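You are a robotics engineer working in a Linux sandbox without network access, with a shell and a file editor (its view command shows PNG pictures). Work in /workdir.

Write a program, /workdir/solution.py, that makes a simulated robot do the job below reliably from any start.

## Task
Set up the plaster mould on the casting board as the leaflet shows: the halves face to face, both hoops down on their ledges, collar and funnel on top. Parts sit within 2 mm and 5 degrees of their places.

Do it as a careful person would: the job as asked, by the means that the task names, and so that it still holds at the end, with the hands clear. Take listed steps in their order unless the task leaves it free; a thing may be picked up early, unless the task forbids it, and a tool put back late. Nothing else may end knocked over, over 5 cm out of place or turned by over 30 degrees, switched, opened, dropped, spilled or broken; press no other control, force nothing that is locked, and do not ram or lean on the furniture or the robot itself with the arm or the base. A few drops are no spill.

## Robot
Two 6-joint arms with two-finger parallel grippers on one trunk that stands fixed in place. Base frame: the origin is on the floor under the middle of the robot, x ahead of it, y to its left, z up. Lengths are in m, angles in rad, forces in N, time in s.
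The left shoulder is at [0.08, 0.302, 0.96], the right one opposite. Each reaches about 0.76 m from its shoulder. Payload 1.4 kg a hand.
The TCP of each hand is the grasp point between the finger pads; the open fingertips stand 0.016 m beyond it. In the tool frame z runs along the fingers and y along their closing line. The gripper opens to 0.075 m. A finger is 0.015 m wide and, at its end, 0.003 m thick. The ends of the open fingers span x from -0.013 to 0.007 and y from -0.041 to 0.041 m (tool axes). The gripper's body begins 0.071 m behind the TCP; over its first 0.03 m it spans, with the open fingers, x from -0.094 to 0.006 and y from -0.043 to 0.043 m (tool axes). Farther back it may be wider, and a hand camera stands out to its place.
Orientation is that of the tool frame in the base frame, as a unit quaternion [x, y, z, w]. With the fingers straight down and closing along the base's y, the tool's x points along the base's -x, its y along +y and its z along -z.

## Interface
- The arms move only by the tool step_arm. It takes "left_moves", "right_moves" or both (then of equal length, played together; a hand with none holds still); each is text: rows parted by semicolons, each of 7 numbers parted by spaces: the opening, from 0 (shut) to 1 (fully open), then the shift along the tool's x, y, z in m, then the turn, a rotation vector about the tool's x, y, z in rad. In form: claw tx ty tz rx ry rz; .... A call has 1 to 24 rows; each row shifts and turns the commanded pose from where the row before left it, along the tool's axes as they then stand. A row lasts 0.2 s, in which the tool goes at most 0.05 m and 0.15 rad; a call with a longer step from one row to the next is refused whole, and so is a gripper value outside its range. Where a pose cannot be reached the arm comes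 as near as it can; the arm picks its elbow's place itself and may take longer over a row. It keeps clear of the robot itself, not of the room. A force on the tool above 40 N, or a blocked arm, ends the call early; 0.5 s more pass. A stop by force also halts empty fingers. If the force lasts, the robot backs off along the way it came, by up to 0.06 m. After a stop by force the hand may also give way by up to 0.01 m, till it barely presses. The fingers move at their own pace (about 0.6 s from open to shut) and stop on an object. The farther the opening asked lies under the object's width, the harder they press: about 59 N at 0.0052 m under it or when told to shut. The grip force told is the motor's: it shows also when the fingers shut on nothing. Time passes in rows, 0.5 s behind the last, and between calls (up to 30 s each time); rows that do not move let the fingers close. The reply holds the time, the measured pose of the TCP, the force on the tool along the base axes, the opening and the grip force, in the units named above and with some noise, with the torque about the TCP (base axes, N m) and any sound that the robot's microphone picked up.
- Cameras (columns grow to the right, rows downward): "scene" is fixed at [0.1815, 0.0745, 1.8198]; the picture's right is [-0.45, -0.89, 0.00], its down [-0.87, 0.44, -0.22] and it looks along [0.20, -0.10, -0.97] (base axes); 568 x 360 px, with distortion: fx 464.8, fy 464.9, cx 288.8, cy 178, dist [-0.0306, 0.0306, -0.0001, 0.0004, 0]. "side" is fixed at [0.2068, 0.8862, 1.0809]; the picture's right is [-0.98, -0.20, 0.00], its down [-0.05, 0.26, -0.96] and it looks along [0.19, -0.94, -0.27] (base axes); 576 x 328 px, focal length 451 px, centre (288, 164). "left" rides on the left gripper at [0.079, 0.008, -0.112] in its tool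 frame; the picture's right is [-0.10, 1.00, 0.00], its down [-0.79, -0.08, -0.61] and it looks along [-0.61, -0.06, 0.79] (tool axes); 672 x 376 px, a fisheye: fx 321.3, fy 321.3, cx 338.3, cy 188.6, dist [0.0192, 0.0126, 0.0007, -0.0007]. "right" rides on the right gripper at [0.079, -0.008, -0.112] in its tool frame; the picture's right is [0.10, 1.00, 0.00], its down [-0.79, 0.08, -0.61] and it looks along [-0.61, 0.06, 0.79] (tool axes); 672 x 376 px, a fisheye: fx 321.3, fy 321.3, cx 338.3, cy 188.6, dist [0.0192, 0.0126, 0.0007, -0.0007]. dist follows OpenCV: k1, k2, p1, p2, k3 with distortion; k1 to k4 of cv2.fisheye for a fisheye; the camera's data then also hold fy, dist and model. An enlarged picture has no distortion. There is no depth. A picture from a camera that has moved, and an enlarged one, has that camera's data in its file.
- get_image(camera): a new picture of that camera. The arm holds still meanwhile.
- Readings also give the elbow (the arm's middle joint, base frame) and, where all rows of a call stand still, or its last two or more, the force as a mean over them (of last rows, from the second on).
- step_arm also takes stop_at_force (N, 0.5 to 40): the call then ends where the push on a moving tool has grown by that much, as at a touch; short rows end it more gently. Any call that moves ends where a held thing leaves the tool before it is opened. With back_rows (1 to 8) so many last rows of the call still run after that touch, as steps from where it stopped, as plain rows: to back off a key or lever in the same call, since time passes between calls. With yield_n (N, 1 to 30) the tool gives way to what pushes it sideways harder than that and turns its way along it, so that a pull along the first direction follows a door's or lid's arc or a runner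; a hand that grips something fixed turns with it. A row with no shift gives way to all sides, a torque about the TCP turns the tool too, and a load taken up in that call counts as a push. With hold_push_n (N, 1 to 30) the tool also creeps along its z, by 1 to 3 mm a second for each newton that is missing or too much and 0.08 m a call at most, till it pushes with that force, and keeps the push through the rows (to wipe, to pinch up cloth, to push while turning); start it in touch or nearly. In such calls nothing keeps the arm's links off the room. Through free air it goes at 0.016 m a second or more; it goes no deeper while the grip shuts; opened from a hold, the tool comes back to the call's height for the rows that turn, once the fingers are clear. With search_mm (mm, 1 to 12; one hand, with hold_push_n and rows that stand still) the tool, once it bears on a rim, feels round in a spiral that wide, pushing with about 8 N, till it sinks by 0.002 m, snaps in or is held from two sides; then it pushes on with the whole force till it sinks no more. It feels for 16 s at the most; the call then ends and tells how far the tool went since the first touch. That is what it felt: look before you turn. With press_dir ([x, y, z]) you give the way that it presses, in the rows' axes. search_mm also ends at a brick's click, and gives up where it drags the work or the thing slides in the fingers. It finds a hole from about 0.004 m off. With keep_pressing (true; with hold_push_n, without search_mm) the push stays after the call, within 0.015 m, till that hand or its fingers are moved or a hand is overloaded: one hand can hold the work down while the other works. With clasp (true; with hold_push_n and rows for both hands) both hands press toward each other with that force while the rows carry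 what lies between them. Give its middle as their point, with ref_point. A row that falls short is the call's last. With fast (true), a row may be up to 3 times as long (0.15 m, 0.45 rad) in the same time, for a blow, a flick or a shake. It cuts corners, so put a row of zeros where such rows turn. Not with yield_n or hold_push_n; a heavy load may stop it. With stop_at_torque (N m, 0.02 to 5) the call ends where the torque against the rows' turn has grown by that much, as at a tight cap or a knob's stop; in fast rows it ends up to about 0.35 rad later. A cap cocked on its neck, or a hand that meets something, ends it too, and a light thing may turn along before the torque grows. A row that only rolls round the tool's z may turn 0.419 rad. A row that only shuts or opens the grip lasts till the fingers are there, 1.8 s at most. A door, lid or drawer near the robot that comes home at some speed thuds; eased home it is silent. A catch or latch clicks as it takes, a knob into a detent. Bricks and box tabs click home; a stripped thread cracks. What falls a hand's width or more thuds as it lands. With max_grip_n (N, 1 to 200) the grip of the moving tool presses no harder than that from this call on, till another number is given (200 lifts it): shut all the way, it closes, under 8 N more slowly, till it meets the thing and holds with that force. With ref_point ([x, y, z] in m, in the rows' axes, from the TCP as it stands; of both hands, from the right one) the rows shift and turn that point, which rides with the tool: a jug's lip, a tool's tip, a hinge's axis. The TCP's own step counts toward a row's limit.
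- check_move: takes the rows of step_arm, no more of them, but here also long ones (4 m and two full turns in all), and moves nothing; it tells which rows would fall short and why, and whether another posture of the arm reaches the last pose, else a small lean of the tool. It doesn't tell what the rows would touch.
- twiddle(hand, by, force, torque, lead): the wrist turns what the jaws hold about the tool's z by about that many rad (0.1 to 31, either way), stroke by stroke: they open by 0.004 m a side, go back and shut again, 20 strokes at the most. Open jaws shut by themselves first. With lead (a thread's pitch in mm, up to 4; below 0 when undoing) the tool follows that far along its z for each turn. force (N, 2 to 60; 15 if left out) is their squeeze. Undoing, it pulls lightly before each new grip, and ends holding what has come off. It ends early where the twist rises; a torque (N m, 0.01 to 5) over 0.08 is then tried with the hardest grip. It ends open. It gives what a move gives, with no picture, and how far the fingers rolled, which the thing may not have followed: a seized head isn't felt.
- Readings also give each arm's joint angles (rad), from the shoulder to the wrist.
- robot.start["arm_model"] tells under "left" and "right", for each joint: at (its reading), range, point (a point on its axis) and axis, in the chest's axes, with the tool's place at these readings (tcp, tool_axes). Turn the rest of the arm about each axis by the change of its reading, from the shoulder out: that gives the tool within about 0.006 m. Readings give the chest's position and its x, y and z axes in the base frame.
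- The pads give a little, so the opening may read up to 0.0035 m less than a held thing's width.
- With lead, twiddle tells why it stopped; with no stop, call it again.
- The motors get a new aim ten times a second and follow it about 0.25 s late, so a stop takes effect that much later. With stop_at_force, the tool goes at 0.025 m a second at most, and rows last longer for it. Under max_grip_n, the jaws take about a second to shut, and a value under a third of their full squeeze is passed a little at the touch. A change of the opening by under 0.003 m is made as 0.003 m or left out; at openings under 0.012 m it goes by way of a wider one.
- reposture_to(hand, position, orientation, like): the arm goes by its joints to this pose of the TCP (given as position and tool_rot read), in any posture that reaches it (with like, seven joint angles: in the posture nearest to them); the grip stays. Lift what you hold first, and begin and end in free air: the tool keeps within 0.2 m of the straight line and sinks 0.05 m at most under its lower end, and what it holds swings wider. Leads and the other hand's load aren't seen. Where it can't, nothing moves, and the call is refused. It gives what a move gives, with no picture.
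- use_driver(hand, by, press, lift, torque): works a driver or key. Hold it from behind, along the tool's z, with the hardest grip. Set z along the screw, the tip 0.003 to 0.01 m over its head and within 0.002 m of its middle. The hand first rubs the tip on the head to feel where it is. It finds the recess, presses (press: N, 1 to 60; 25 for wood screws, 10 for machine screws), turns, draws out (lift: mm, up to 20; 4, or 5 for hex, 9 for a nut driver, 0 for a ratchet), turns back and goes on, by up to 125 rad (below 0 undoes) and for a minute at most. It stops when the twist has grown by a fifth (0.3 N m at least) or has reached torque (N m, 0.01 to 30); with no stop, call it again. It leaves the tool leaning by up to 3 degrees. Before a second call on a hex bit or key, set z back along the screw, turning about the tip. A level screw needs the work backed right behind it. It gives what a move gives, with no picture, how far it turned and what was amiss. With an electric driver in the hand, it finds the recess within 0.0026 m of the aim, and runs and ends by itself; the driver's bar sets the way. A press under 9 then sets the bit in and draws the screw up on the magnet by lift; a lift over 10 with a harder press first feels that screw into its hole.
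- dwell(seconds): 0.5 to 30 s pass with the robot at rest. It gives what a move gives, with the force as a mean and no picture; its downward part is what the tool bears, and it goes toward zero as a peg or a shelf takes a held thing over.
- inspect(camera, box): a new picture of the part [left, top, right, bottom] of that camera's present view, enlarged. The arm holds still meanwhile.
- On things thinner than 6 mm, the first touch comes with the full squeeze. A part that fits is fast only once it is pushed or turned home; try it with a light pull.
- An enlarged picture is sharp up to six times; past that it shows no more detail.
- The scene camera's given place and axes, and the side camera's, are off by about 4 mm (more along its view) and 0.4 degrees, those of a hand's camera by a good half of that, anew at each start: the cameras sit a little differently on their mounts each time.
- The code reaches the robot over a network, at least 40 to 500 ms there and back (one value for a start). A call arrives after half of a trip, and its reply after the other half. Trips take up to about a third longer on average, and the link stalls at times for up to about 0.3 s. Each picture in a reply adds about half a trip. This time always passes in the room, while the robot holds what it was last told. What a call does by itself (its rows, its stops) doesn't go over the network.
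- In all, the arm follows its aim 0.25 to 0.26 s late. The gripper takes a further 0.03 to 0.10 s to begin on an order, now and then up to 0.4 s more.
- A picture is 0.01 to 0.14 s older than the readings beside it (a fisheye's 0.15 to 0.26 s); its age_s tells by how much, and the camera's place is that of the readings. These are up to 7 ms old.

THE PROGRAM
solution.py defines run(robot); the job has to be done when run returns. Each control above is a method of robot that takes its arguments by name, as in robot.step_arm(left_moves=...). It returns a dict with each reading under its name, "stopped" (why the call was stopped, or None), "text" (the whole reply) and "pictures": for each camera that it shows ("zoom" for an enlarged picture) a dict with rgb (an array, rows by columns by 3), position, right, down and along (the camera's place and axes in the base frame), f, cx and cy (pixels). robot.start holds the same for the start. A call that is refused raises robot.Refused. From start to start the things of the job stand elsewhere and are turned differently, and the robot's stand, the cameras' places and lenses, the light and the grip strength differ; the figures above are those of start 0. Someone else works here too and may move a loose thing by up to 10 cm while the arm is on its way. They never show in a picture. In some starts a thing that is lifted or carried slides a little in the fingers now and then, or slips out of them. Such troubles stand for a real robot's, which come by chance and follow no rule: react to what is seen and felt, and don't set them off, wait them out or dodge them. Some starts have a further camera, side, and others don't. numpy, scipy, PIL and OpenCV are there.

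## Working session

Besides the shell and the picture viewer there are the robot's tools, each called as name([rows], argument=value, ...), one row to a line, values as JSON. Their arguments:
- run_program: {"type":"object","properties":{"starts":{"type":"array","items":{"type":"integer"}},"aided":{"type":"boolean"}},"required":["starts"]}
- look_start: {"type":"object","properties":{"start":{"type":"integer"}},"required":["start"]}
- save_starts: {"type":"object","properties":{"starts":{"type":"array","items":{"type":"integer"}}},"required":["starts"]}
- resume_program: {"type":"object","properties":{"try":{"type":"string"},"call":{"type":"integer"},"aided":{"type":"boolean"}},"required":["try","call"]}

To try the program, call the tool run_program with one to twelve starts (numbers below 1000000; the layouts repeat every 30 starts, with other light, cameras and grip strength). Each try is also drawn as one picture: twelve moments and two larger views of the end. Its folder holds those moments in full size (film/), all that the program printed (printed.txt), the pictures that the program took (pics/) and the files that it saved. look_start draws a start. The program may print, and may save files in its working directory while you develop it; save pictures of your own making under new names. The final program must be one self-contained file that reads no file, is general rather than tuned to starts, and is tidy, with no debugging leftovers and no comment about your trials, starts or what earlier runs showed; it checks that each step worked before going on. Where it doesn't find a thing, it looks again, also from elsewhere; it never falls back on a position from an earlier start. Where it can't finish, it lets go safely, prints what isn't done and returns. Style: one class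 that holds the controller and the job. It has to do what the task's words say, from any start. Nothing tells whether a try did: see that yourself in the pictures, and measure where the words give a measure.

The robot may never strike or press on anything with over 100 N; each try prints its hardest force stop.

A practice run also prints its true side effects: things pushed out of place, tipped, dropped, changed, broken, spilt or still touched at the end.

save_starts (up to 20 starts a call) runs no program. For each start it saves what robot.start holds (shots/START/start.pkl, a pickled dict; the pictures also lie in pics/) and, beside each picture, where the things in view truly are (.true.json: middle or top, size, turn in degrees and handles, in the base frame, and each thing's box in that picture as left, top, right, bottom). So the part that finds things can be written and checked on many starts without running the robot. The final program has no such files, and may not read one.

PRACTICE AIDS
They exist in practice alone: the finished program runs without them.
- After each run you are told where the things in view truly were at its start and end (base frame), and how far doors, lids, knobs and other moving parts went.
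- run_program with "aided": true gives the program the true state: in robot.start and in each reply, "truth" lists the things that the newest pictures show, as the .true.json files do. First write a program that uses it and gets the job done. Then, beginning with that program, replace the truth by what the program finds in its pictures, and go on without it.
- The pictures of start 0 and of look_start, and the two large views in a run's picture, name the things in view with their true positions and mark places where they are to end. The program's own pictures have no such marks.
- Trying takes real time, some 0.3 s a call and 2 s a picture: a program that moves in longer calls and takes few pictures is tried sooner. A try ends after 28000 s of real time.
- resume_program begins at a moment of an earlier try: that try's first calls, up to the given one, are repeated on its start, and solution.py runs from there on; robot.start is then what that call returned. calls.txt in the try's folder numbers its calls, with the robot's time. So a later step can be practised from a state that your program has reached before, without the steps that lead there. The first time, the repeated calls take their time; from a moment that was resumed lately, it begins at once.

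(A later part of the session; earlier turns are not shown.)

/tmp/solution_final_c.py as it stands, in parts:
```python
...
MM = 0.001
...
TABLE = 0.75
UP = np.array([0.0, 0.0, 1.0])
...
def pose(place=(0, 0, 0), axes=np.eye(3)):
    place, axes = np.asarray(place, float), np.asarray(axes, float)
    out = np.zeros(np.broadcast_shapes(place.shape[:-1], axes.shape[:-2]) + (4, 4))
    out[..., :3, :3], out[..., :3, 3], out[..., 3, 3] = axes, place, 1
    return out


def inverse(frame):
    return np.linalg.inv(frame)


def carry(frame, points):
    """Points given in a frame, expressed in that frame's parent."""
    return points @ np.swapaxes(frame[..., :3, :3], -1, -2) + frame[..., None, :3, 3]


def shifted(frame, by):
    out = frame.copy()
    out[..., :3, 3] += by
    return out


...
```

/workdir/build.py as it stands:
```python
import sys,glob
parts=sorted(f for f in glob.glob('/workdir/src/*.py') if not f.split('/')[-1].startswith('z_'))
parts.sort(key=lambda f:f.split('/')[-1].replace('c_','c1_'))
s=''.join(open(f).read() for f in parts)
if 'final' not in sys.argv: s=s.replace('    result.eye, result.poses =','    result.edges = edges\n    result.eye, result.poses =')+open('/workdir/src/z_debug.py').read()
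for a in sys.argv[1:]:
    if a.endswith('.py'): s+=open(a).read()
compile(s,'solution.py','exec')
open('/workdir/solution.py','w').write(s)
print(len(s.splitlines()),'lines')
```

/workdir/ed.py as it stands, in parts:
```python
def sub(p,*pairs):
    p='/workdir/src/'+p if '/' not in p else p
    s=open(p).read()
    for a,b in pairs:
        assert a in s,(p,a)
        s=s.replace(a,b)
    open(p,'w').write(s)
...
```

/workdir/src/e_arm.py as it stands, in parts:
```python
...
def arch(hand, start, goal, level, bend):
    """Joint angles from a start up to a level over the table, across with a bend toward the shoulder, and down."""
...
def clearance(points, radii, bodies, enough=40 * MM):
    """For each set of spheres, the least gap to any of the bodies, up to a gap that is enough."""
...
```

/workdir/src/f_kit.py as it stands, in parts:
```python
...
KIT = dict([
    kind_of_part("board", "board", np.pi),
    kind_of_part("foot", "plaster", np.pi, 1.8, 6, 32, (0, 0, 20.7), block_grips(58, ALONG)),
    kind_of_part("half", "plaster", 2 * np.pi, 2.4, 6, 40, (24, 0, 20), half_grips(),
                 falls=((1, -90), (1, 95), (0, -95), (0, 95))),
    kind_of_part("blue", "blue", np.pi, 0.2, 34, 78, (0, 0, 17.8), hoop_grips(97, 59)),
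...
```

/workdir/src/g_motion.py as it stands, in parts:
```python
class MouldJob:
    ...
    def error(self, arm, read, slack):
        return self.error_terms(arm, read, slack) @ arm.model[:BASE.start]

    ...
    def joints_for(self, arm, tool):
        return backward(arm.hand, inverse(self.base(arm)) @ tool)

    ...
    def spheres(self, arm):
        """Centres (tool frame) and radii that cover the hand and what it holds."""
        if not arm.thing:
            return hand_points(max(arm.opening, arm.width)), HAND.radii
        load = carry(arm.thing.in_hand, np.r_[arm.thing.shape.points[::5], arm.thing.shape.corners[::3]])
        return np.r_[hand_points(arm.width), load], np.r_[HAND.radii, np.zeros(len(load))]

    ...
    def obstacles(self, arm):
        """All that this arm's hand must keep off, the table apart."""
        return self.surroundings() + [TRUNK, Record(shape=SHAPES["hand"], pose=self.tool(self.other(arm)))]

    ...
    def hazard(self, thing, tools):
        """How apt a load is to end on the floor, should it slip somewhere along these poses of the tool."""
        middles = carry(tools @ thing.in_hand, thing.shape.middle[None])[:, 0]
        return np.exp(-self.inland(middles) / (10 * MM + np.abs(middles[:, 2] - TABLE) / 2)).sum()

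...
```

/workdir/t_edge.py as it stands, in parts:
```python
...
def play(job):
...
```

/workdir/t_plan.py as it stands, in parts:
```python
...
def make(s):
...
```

```bash
cd /workdir; cat > /tmp/c7.py <<'EOF'
import sys; sys.path.insert(0,'/workdir')
from t_plan import *
import t_edge
np.set_printoptions(precision=0,suppress=True,linewidth=200)
n=[0]
def carry_route(job,p,target,height):
    n[0]+=1
    if n[0]!=2: return ''
    a,th=p.arm,p.thing
    tool=shifted(th.pose@p.grip.holding,(0.032+KIT[th.kind].rest)*UP);q=job.joints_for(a,tool)
    a.read=q-job.error(a,q,a.slack);a.thing,th.arm,a.grip,a.width=th,a,p.grip,p.grip.width;th.in_hand=inverse(p.grip.holding)
    goal=job.joints_for(a,shifted(target@p.grip.holding,height*UP));print(q*100,goal*100)
    for level,bend in product((0.13,0.16),(0,-.05,-.1)):
        path=arch(a.hand,q,goal,level,bend);T=job.tool(a,path);P=(T@th.in_hand)[:,:3,3];c,rad=job.spheres(a)
        print(level,bend,'haz %.1f j3 %.2f'%(job.hazard(th,T),path[:,2].min()),'gap %.0f'%(clearance(carry(T,c),rad,job.obstacles(a)).min()*1e3),(P[::5,:2]*1000).round().astype(int).tolist())
    sys.exit()
t_edge.carry_route=carry_route
job=make(7);job.surveys=1;t_edge.play(job)
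EOF
python3 /tmp/c7.py
```

```text
[ 39.  35. 193.  74. 196. 123.] [ 71.  71. 119.  86. 173.  39.]
0.13 0 haz 7.9 j3 1.19 gap 6 [[396, -192], [403, -174], [419, -127], [430, -80], [437, -33], [440, 16]]
0.13 -0.05 haz 7.7 j3 1.19 gap 6 [[396, -192], [407, -177], [433, -140], [455, -103], [472, -65], [458, -28], [443, 9]]
0.13 -0.1 haz 8.9 j3 0.67 gap 8 [[396, -192], [408, -181], [437, -155], [461, -128], [482, -103], [498, -78], [510, -54], [506, -30], [480, -8], [452, 10]]
0.16 0 haz 10.7 j3 1.16 gap 15 [[396, -192], [396, -192], [409, -156], [423, -109], [433, -62], [438, -14]]
0.16 -0.05 haz 10.8 j3 1.13 gap 15 [[396, -192], [396, -192], [418, -163], [442, -126], [461, -88], [465, -51], [452, -13], [440, 16]]
0.16 -0.1 haz 13.5 j3 0.53 gap 15 [[396, -192], [396, -192], [419, -172], [445, -147], [467, -122], [486, -98], [500, -75], [510, -53], [507, -31], [486, -11], [461, 6], [440, 16]]
```

```bash
cd /workdir && md5sum solution.py /tmp/solution_final_c.py && diff -r /tmp/src_v14 src
```

```text
c2db22fd651a65e73e2ea8ea31d795a9  solution.py
93d1abb15d2a7177b3f34721f09cfcd6  /tmp/solution_final_c.py
diff -r /tmp/src_v14/e_arm.py src/e_arm.py
103a104,120
> def arch(hand, start, goal, level, bend):
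>     """Joint angles from a start up to a level over the table, across with a bend toward the shoulder, and down."""
>     def raised(joints, inward=0.0):
>         place = forward(hand, joints)[:3, 3]
>         toward = (shoulder(hand) - place) * [1, 1, 0]
>         up, share = max(TABLE + level - place[2], 0), min(inward, size(toward) - 0.22) / size(toward)
>         return displaced(hand, joints, up * UP + share * toward) if up or inward else joints
> 
>     ends, path = (raised(start), raised(goal)), [start]
>     corners = [start, ends[0], raised((ends[0] + ends[1]) / 2, bend), ends[1], goal]
>     for a, b in zip(corners, corners[1:]):
>         step = gap(forward(hand, a), forward(hand, b))
>         count = np.ceil(max(size(step[:3]) / 0.012, np.abs(b - a).max() / 0.04, size(step[3:]) / 0.055))
>         path += list(np.linspace(a, b, int(count) + 1)[1:])
>     return np.array(path)
> 
> 
diff -r /tmp/src_v14/f_kit.py src/f_kit.py
130c130,131
< ROUTE_CHOICES = sorted(product((0, 0.07, 0.1, 0.13, 0.16, 0.2, 0.24, 0.3), (0, 0.05, 0.1, 0.22)), key=sum)
---
> LEVELS = (0, 0.07, 0.1, 0.13, 0.16, 0.2, 0.24, 0.3)
> ROUTE_CHOICES = sorted(product(LEVELS, (0, 0.05, 0.1, 0.22)), key=sum) + list(product(LEVELS[:6], (-0.05, -0.1)))
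diff -r /tmp/src_v14/g_motion.py src/g_motion.py
230a231,235
>     def hazard(self, thing, tools):
>         """How apt a load is to end on the floor, should it slip somewhere along these poses of the tool."""
>         middles = carry(tools @ thing.in_hand, thing.shape.middle[None])[:, 0]
>         return np.exp(-self.inland(middles) / (10 * MM + np.abs(middles[:, 2] - TABLE) / 2)).sum()
> 
232c237
<         """The lowest way, not under a floor, to some joint angles that is clear and keeps a load over the table."""
---
>         """A clear way to some joint angles, not under a floor; a load is kept low and away from the table's edge."""
235,250c240,246
<         best, best_lack = None, np.inf
<         for level, back in ROUTE_CHOICES:
<             def raised(joints, inward=0.0):
<                 place = forward(arm.hand, joints)[:3, 3]
<                 toward = (shoulder(arm.hand) - place) * [1, 1, 0]
<                 up = max(TABLE + max(level, floor) - place[2], 0)
<                 share = min(inward, size(toward) - 0.22) / size(toward)
<                 return displaced(arm.hand, joints, up * UP + share * toward) if up or inward else joints
<             ends = raised(start), raised(goal)
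<             corners = [start, ends[0], raised((ends[0] + ends[1]) / 2, back), ends[1], goal]
<             path = [start]
<             for a, b in zip(corners, corners[1:]):
<                 step = gap(forward(arm.hand, a), forward(arm.hand, b))
<                 count = np.ceil(max(size(step[:3]) / 0.012, np.abs(b - a).max() / 0.04, size(step[3:]) / 0.055))
<                 path += list(np.linspace(a, b, int(count) + 1)[1:])
<             tools = self.tool(arm, np.array(path))
---
>         best, least = None, np.inf
>         for level, bend in ROUTE_CHOICES:
>             path = arch(arm.hand, start, goal, max(level, floor), bend)
>             tools = self.tool(arm, path)
>             cost = 0.5 * MM * self.hazard(arm.thing, tools) if arm.thing else 0.0
>             if cost >= least or path[:, 2].min() < min(start[2], goal[2], 1.0) - 0.1 and bend < 0:
>                 continue
254,260c250,253
<             lack = (allowed - gaps).max()
<             if arm.thing:
<                 inland = self.inland((tools @ arm.thing.in_hand)[:, :3, 3])
<                 lack = max(lack, 0.1 * (min(inland[0], inland[-1], 70 * MM) - 20 * MM - inland.min()))
<             if lack < best_lack and gaps.min() > min(gaps[0], gaps[-1], 5 * MM) - 2 * MM:
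<                 best, best_lack = np.array(path), lack
<             if best_lack <= 0:
---
>             cost += max((allowed - gaps).max(), 0)
>             if cost < least and gaps.min() > min(gaps[0], gaps[-1], 5 * MM) - 2 * MM:
>                 best, least = path, cost
>             if least == 0:
```

```bash
cd /workdir && cat t_haz.py && wc -l src/*.py && cat src/f_kit.py
```

```text
import importlib.util
from t_plan import *
spec=importlib.util.spec_from_file_location('old','/tmp/sol_old.py');old=importlib.util.module_from_spec(spec);spec.loader.exec_module(old)
TOT=[]
def carry_route(job,p,target,height):
    a,th=p.arm,p.thing;keep=a.read.copy()
    tool=shifted(th.pose@p.grip.holding,(0.032+KIT[th.kind].rest)*UP);q=job.joints_for(a,tool)
    a.read=q-job.error(a,q,a.slack);a.thing,th.arm,a.grip,a.width=th,a,p.grip,p.grip.width;th.in_hand=inverse(p.grip.holding)
    r=[];row=[]
    for f in (old.MouldJob.route,MouldJob.route):
        t=time.time();path=f(job,a,job.joints_for(a,shifted(target@p.grip.holding,height*UP)));t=time.time()-t
        T=job.tool(a,path);P=(T@th.in_hand)[:,:3,3];e=job.inland(P);c,rad=job.spheres(a)
        g=clearance(carry(T,c),rad,job.obstacles(a))
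        row+=[job.hazard(th,T),len(path),t,e[len(e)//2],P[:,2].max()-TABLE,path[:,2].min(),g[len(g)//4:-len(g)//4].min()]
        r.append(f"{row[-7]:.1f} m{e[len(e)//2]*100:.0f} h{(P[:,2].max()-TABLE)*100:.0f}")
    a.read,a.thing,th.arm=keep,None,None;TOT.append(row)
    return r[0]+('' if r[0]==r[1] else ' => '+r[1])
import t_edge;t_edge.carry_route=carry_route
for s in map(int,sys.argv[1:]):
    job=make(s);job.surveys=1;print(s,t_edge.play(job),flush=True)
np.set_printoptions(precision=3,suppress=True);T=np.array(TOT);print(T.mean(0).reshape(2,-1));print(T.min(0).reshape(2,-1));print(T.max(0).reshape(2,-1))
    78 src/a_base.py
    13 src/b_paints.py
   121 src/c2_search.py
   307 src/c_vision.py
    70 src/d_shapes.py
   201 src/e_arm.py
   180 src/f_kit.py
   267 src/g_motion.py
   329 src/h_sight.py
   179 src/i_plan.py
   250 src/j_job.py
   166 src/z_debug.py
  2161 total


# ---------------------------------------------------------------- how the parts are held and where they go

PAD_DEPTH = 8 * MM
LEANS = np.arange(-42, 61, 6) * DEG
LEVEL_LEANS = np.r_[-114:-50:12, 66, 72:130:9] * DEG
ROUND = np.arange(24) * 15 * DEG
SKEWS = np.array([-20, -14, -7, 7, 14, 20]) * DEG
TILTS = np.array([-9, -5, 5, 9]) * DEG
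ALONG = (-37, -29, -20, -10, 0, 10, 20, 29, 37)


def pinches(width, offsets, heights, yaws=(0, np.pi), leans=LEANS, skews=(0,), tilts=(0,), frame=np.eye(4), cost=0.0):
    """Grips across the y of a frame within a part, leaning about the closing line (lengths in mm).

    taking and holding are the tool's poses in the part's frame before and after the pads have squared it up, by the
    angle twist. A twisted grip reaches farther but is too unsure to seat a part with.
    """
    choices = np.meshgrid(offsets, heights, leans, yaws, skews, tilts)
    offset, height, lean, yaw, skew, slant = (choice.ravel() for choice in choices)
    axes = turn(2, yaw) @ turn(1, -lean) @ DOWNWARD
    pads = np.c_[offset, np.zeros(len(offset)), height] * MM
    twisted = turn(2, skew) @ turn(0, slant) @ axes
    taking, holding = (frame @ pose(pads - PAD_DEPTH * a[:, :, 2], a) for a in (twisted, axes))
    off_centre = ((offset - np.median(offsets)) / 25) ** 2 + (height - min(heights)) / 12
    return Record(taking=taking, holding=holding, twist=np.hypot(skew, slant), width=np.full(len(pads), width * MM),
                  opening=np.minimum(FULL_OPENING, (width + 22) * MM + np.abs(skew) * 0.04),
                  cost=cost + off_centre + (skew / (4 * DEG)) ** 2 + (slant / (2 * DEG)) ** 2)


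def joined(*families):
    return Record(**{name: np.concatenate([vars(family)[name] for family in families]) for name in vars(families[0])})


def some(grips, index):
    return Record(**{name: values[index] for name, values in vars(grips).items()})


def crosswise(x):
    return pose([x * MM, 0, 0], turn(2, np.pi / 2))


def block_grips(width, offsets):
    return joined(pinches(width, offsets, (11, 14, 17)), pinches(width, offsets[::2], (15,), skews=SKEWS, cost=8),
                  pinches(width, offsets[::2], (16, 19), skews=SKEWS, tilts=TILTS, cost=8))


def hoop_grips(length, width):
    """Grips across the whole hoop, and on the wall at either end."""
    ends = [pinches(2.85, (-12, 0, 12), (12, 14.5), frame=crosswise(side * (length - 2.85) / 2), cost=4)
            for side in (1, -1)]
    return joined(pinches(width, ALONG, (11, 13, 15)), *ends)


def half_grips():
    """Grips near the top of a half, and for one that lies on its side also grips round its middle."""
    return joined(pinches(45.8, (-13, -8, -3, 2, 7), (63, 66, 69)),
                  pinches(41.9, (-16, 16), (63, 66, 69), frame=crosswise(-3.05), cost=5),
                  pinches(51.8, (-8, -2, 4), (38,), leans=LEVEL_LEANS, cost=3),
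                  pinches(45.8, (-8, -2, 4), (63,), leans=LEVEL_LEANS, cost=3),
                  pinches(44.9, (-19, 19), (45,), leans=LEVEL_LEANS, frame=crosswise(-1.55), cost=5),
                  pinches(41.9, (-14, 14), (63,), leans=LEVEL_LEANS, frame=crosswise(-3.05), cost=5))


def funnel_grips():
    """Grips across the rim; dearer where the hand's camera would look into the mouth and not see the stem."""
    grips = joined(pinches(52.4, (0,), (42,), ROUND), pinches(52.4, (0,), (42,), ROUND, LEVEL_LEANS, cost=3))
    grips.cost += 6 * np.exp(-(np.arccos(-grips.holding[:, 2, :3] @ HAND_GAZE) / (30 * DEG)) ** 2)
    return grips


def clear_of_itself(form, grips):
    """Those grips for which the hand comes down round the part and shuts on it with the pads alone."""
    part, rooms = [Record(shape=form, pose=np.eye(4))], []
    for first in range(0, len(grips.cost), 200):
        batch = some(grips, slice(first, first + 200))
        sweep = pose(np.outer((0, 0.01, 0.025), UP)) @ batch.taking[:, None]
        opened = clearance(carry(sweep, hand_points(batch.opening)[:, None]), HAND.radii, part, 3 * MM).min(1)
        shut = clearance(carry(batch.holding, hand_points(batch.width + 5 * MM)), HAND.radii, part, 3 * MM)
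        rooms.append(np.minimum(opened, shut))
    return some(grips, np.concatenate(rooms) > 2.4 * MM)


def toppled(form, axis, angle):
    """The pose over the table of a part that has tipped over by so many degrees."""
    axes = turn(axis, angle * DEG)
    return pose(-np.r_[(axes @ form.middle)[:2], (form.corners @ axes[2]).min()], axes)


def kind_of_part(name, paint, period, weight=0.0, entry=0, rise=0, seat=(0, 0, 0), grips=None, rest=0, falls=(), sag=0):
    """period: the turn after which it looks the same; weight in N; seat: its place on what bears it; entry: the height
    over its seat at which it engages; rise: the height from which it is lowered; rest: its height over the table (mm);
    falls: the axes and angles by which it may tip over; sag: by how much it is left to sink on when it is laid down."""
    return name, Record(paint=paint, period=period, weight=weight, entry=entry * MM, rise=rise * MM, rest=rest * MM,
                        seat=np.array(seat) * MM, grips=grips and clear_of_itself(SHAPES[name], grips),
                        rests=[pose(rest * MM * UP)] + [toppled(SHAPES[name], *fall) for fall in falls],
                        releases=pose(axes=turn(1, -sag * DEG) @ turn(2, np.arange(0, 2 * np.pi - DEG, period))))


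KIT = dict([
    kind_of_part("board", "board", np.pi),
    kind_of_part("foot", "plaster", np.pi, 1.8, 6, 32, (0, 0, 20.7), block_grips(58, ALONG)),
    kind_of_part("half", "plaster", 2 * np.pi, 2.4, 6, 40, (24, 0, 20), half_grips(),
                 falls=((1, -90), (1, 95), (0, -95), (0, 95))),
    kind_of_part("blue", "blue", np.pi, 0.2, 34, 78, (0, 0, 17.8), hoop_grips(97, 59)),
    kind_of_part("red", "red", np.pi, 0.2, 28, 46, (0, 0, 52), hoop_grips(91, 53)),
    kind_of_part("collar", "plaster", np.pi, 1.2, 6, 30, (0, 0, 80), block_grips(46, ALONG[1:-1])),
    kind_of_part("funnel", "yellow", 15 * DEG, 0.2, 14, 32, (0, 0, 6), funnel_grips(),
                 rest=7, falls=((1, 62),), sag=12)])
STEPS = ("foot", "half", "half", "blue", "red", "collar", "funnel")
AFTER_HALVES = ("blue", "red", "collar")
SEARCH_ORDER = ((("board",), 0.55), (("yellow",), 0.42), (("blue", "bluish"), 0.55), (("red",), 0.55),
                (("plaster", "unknown", "bluish"), 0.6))
SEEN = 0.45
WORK_MIDDLE = np.array([0.43, 0.07])
HAND_VIEW = (150, 0, 526, 376)
LOOKOUTS = [[np.r_[first + swing, AHEAD[1:]] for swing in (0.0, 0.55, 1.1)] for first in (0.0, 0.2, -0.2)]
RELAY_COST = 10.0
MOST_MOVES, MOST_SETBACKS = 110, 36
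SQUEEZE = 35.0
HOVER, VIEWING, DROP = 55 * MM, 125 * MM, 3 * MM
ASKEW = pose(axes=np.r_[[np.eye(3)], turn(0, [-0.15, 0.15]), turn(1, [-0.15, 0.15])])
SCENE_SPREAD = np.array([7 * MM, 7 * MM, 3 * MM, 0, 0, 0.5 * DEG])
PICTURE_NOISE = np.array([0.15 * MM] * 3 + [0.12 * DEG] * 3)
MISS_WEIGHTS = np.array([1, 1, 0.4, 0.04, 0.04, 0.045])
JOINT_SETS = np.array(list(product((0, 1), repeat=6)))
TABLE_LEVEL = Record(shape=shape([box("table", 100, 1500, -1500, 1500, -100, 0, edged=False)]), pose=pose(TABLE * UP))
TRUNK = Record(shape=SHAPES["trunk"], pose=np.eye(4))
LEVELS = (0, 0.07, 0.1, 0.13, 0.16, 0.2, 0.24, 0.3)
ROUTE_CHOICES = sorted(product(LEVELS, (0, 0.05, 0.1, 0.22)), key=sum) + list(product(LEVELS[:6], (-0.05, -0.1)))


def among(thing, things):
    return any(thing is other for other in things)


def yaws_of(kind, rest, step):
    """The turns about the vertical in which a part that rests in this way looks different."""
    return np.arange(0, (2 * np.pi if tilt(rest) else KIT[kind].period) - DEG, step)


def propped(form, frame):
    """The poses of a part that lies about like this on the table, but with one side up on something."""
    middle = carry(frame, form.middle[None])[0]
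    frames = pose(middle, Rotation.from_rotvec(circle(0, 0, 13 * DEG, 0, 8)).as_matrix()) @ pose(-middle) @ frame
    return shifted(frames, np.outer(TABLE - carry(frames, form.corners)[..., 2].min(1), UP))


def on_table(across, angle):
    return np.array([across, across, 0, 0, 0, angle])


def in_air(across, angle):
    return np.repeat([across, angle], 3)


def in_pads(along, angle):
    return np.array([along, 0, along, 0, angle, 0])


def way_in(height, beside):
    """Where a part is, in its seat's frame, at a height over it: beside another part, it curves in above the keys."""
    return np.array([max(height - 6 * MM, 0) ** 2 / 0.06 * beside, 0, height])


def short_of(seat, hand, beside):
    """A millimetre's shift toward a shoulder, in a seat's frame, but not into a part that stands beside the seat.

    A touch from below bends the soft arm outward: a part that comes down too near slides home, one too far out jams.
    """
    toward = carry(inverse(seat), shoulder(hand)[None])[0] * [1, 1, 0]
    return MM * np.maximum(toward / size(toward), [0 if beside else -1, -1, 0])


def between_pads(in_hand, holding):
    """A part's pose in the hand once the pads have centred it and turned its sides flat against them."""
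    pads = carry(holding, PAD_DEPTH * UP[None])[0]
    squared = nudged(in_hand @ pose(pads), np.r_[np.zeros(3), np.cross(in_hand[:3, :3] @ holding[:3, 1], [0, 1, 0])])
    return shifted(squared, [0, -squared[1, 3], 0]) @ pose(-pads)
```

```bash
cd /workdir && sed -n 195,267p src/g_motion.py && cat ed.py
```

```text
        for _ in range(4):
            before = self.tool(arm)
            self.take_readings(self.robot.dwell(seconds=0.5))
            if size(gap(before, self.tool(arm))[:3]) < 0.6 * MM:
                break

    def work_jaws(self, arm, opening):
        arm.opening = opening
        self.play(arm, [arm.aim] * (6 if opening == 0 else 3))

    def spheres(self, arm):
        """Centres (tool frame) and radii that cover the hand and what it holds."""
        if not arm.thing:
            return hand_points(max(arm.opening, arm.width)), HAND.radii
        load = carry(arm.thing.in_hand, np.r_[arm.thing.shape.points[::5], arm.thing.shape.corners[::3]])
        return np.r_[hand_points(arm.width), load], np.r_[HAND.radii, np.zeros(len(load))]

    def surroundings(self, besides=None):
        """All that stands on the table."""
        return self.clutter + self.scenery()[1:] + [thing for thing in self.standing() if thing is not besides]

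    def other(self, arm):
        return self.arms[arm is self.arms[0]]

    def obstacles(self, arm):
        """All that this arm's hand must keep off, the table apart."""
        return self.surroundings() + [TRUNK, Record(shape=SHAPES["hand"], pose=self.tool(self.other(arm)))]

    def standing(self):
        return [thing for thing in self.things if thing.pose is not None and not thing.arm]

    def inland(self, places):
        """How far places lie within the table's edge."""
        top, = self.table.shape.solids
        return (top.offsets[:-2] - places[:, :2] @ top.normals[:-2, :2].T).min(1)

    def hazard(self, thing, tools):
        """How apt a load is to end on the floor, should it slip somewhere along these poses of the tool."""
        middles = carry(tools @ thing.in_hand, thing.shape.middle[None])[:, 0]
        return np.exp(-self.inland(middles) / (10 * MM + np.abs(middles[:, 2] - TABLE) / 2)).sum()

    def route(self, arm, goal, floor=0.0):
        """A clear way to some joint angles, not under a floor; a load is kept low and away from the table's edge."""
        start, (centres, radii) = self.joints(arm), self.spheres(arm)
        bodies, wanted = self.obstacles(arm) + [TABLE_LEVEL], min(14 * MM + 1.5 * self.doubt(arm), 50 * MM)
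        best, least = None, np.inf
        for level, bend in ROUTE_CHOICES:
            path = arch(arm.hand, start, goal, max(level, floor), bend)
            tools = self.tool(arm, path)
            cost = 0.5 * MM * self.hazard(arm.thing, tools) if arm.thing else 0.0
            if cost >= least or path[:, 2].min() < min(start[2], goal[2], 1.0) - 0.1 and bend < 0:
                continue
            gaps = clearance(carry(tools, centres), radii, bodies)
            away = [np.linalg.norm(tools[:, :3, 3] - tools[end, :3, 3], axis=1) for end in (0, -1)]
            allowed = np.minimum(wanted, np.minimum(gaps[0] + 0.15 * away[0], gaps[-1] + 0.15 * away[1]) - 2 * MM)
            cost += max((allowed - gaps).max(), 0)
            if cost < least and gaps.min() > min(gaps[0], gaps[-1], 5 * MM) - 2 * MM:
                best, least = path, cost
            if least == 0:
                break
        if best is None:
            raise RuntimeError(f"no free way for the {arm.hand} arm")
        return best

    def travel(self, arm, goal):
        """Goes to some joint angles; high over the table while it isn't known where everything stands."""
        floor = 0.0 if self.surveys and not self.lost() else 0.2
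        self.drive(arm, self.route(arm, goal, floor)[::-2][::-1])

    def park(self, arm):
        if not arm.parked:
            self.travel(arm, arm.parking)
            arm.parked = True
def sub(p,*pairs):
    p='/workdir/src/'+p if '/' not in p else p
    s=open(p).read()
    for a,b in pairs:
        assert a in s,(p,a)
        s=s.replace(a,b)
    open(p,'w').write(s)
def between(p,a,b,new):
    p='/workdir/src/'+p if '/' not in p else p
    s=open(p).read();i=s.index(a);j=s.index(b,i) if b else len(s)
    open(p,'w').write(s[:i]+new+s[j:])
```

```bash
cd /workdir && PYTHONPATH=. python3 - <<'E'
from ed import *
sub('g_motion.py',("np.abs(middles[:, 2] - TABLE) / 2)","np.abs(middles[:, 2] - TABLE) / 4)"),("cost = 0.5 * MM * self.hazard","cost = 0.3 * MM * self.hazard"))
E
python3 build.py && time python3 t_haz.py 7 1 22 18 2>&1 | cut -c1-900
```

```text
2162 lines
7 foo 0.1 m17 h5 | hal 5.1 m8 h9 => 4.6 m11 h10 | hal> 25 0.2 m19 h6 | hal 3.2 m17 h17 | blu 6.8 m11 h19 | red 3.5 m17 h18 | col 1.6 m18 h15 | fun 6.8 m10 h20 => 6.4 m7 h16
1 foo> 16 84.0 m2 h3 => 41.4 m14 h3 | foo 0.3 m9 h5 => 0.2 m14 h6 | hal 3.7 m8 h8 => 1.8 m10 h8 | hal> 23 2.3 m18 h15 => 1.6 m13 h11 | hal 3.5 m21 h17 | blu 3.0 m11 h15 => 3.0 m12 h16 | red 0.6 m19 h15 => 0.5 m22 h15 | col> 17 7.2 m19 h18 | col 2.5 m14 h15 => 1.8 m17 h15 | fun 3.5 m9 h16
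22 foo> 24 0.2 m11 h3 | foo 0.1 m21 h6 => 0.1 m24 h6 | hal 0.4 m16 h8 | hal> 29 0.1 m15 h3 | hal 2.2 m23 h23 | blu 1.0 m20 h15 | red 0.1 m31 h19 => 0.1 m29 h15 | col> 20 1.8 m16 h12 | col 0.7 m16 h15 | fun 1.5 m16 h16
18 foo 0.1 m21 h9 | hal 0.2 m23 h9 | hal 0.8 m13 h8 | blu> 20 0.0 m23 h3 | blu 0.6 m25 h19 => 0.3 m22 h15 | red 2.0 m15 h15 | col 4.4 m13 h15 => 3.0 m14 h15 | fun 4.6 m15 h20 => 3.0 m13 h16
[[ 4.402 43.028  0.082  0.161  0.127  0.897  0.03 ]
 [ 3.003 42.889  0.416  0.166  0.122  0.897  0.029]]
[[0.    9.    0.004 0.015 0.032 0.54  0.012]
 [0.    9.    0.322 0.072 0.032 0.54  0.012]]
[[83.988 87.     0.236  0.312  0.233  2.079  0.04 ]
 [41.444 83.     0.505  0.292  0.233  1.582  0.04 ]]
real	0m41.158s
user	0m58.708s
sys	0m3.179s
```

```bash
cd /workdir && python3 build.py final && python3 tidy.py; md5sum solution.py; cp solution.py /tmp/solution_final_d.py; mkdir -p /tmp/src_v15 && cp src/*.py /tmp/src_v15/
```

```text
1995 lines
long lines [] trailing ws []
classes ['MouldJob']
unused top ['run'] dups []
unused methods ['__init__']
[(1972, 'print(f"Trouble: {trouble}.")'), (1991, 'print("Not set up: " + ", ".join(self.un')]
b0771875c134e0cf205bbc6fb4c133eb  solution.py
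```

run_program(starts=[277])

```text
start 277: the program ran to its end; ended at 673 s after 364 calls; force stops 0; side effects: none; picture: runs/068_start277/film.png
truly, at the start (base frame, m): casting board middle [0.463, 0.023, 0.763], turned 17.0 degrees; plaster mould foot middle [0.523, 0.316, 0.763], turned 4.0 degrees; plaster mould half middle [0.66, -0.099, 0.793], turned 113.0 degrees; plaster mould half middle [0.396, -0.192, 0.793], turned 130.0 degrees; blue mould hoop middle [0.445, 0.176, 0.757], turned 128.0 degrees; red mould hoop middle [0.562, 0.176, 0.757], turned 113.0 degrees; plaster mould collar middle [0.54, -0.163, 0.76], turned 123.0 degrees; yellow funnel middle [0.433, -0.108, 0.781], turned -86.0 degrees; funnel holder middle [0.433, -0.108, 0.76], turned -86.0 degrees
truly, at the end (base frame, m): casting board middle [0.463, 0.023, 0.763], turned 17.0 degrees; plaster mould foot middle [0.463, 0.023, 0.783], turned 17.0 degrees; plaster mould half middle [0.485, 0.031, 0.833], turned 17.0 degrees; plaster mould half middle [0.439, 0.016, 0.833], turned -163.0 degrees; blue mould hoop middle [0.462, 0.024, 0.815], turned -162.0 degrees; red mould hoop middle [0.462, 0.024, 0.849], turned -163.0 degrees; plaster mould collar middle [0.462, 0.023, 0.88], turned -163.0 degrees; yellow funnel middle [0.462, 0.023, 0.9], turned -141.0 degrees
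Trouble: the blue isn't where it was.
The mould is set up.
```

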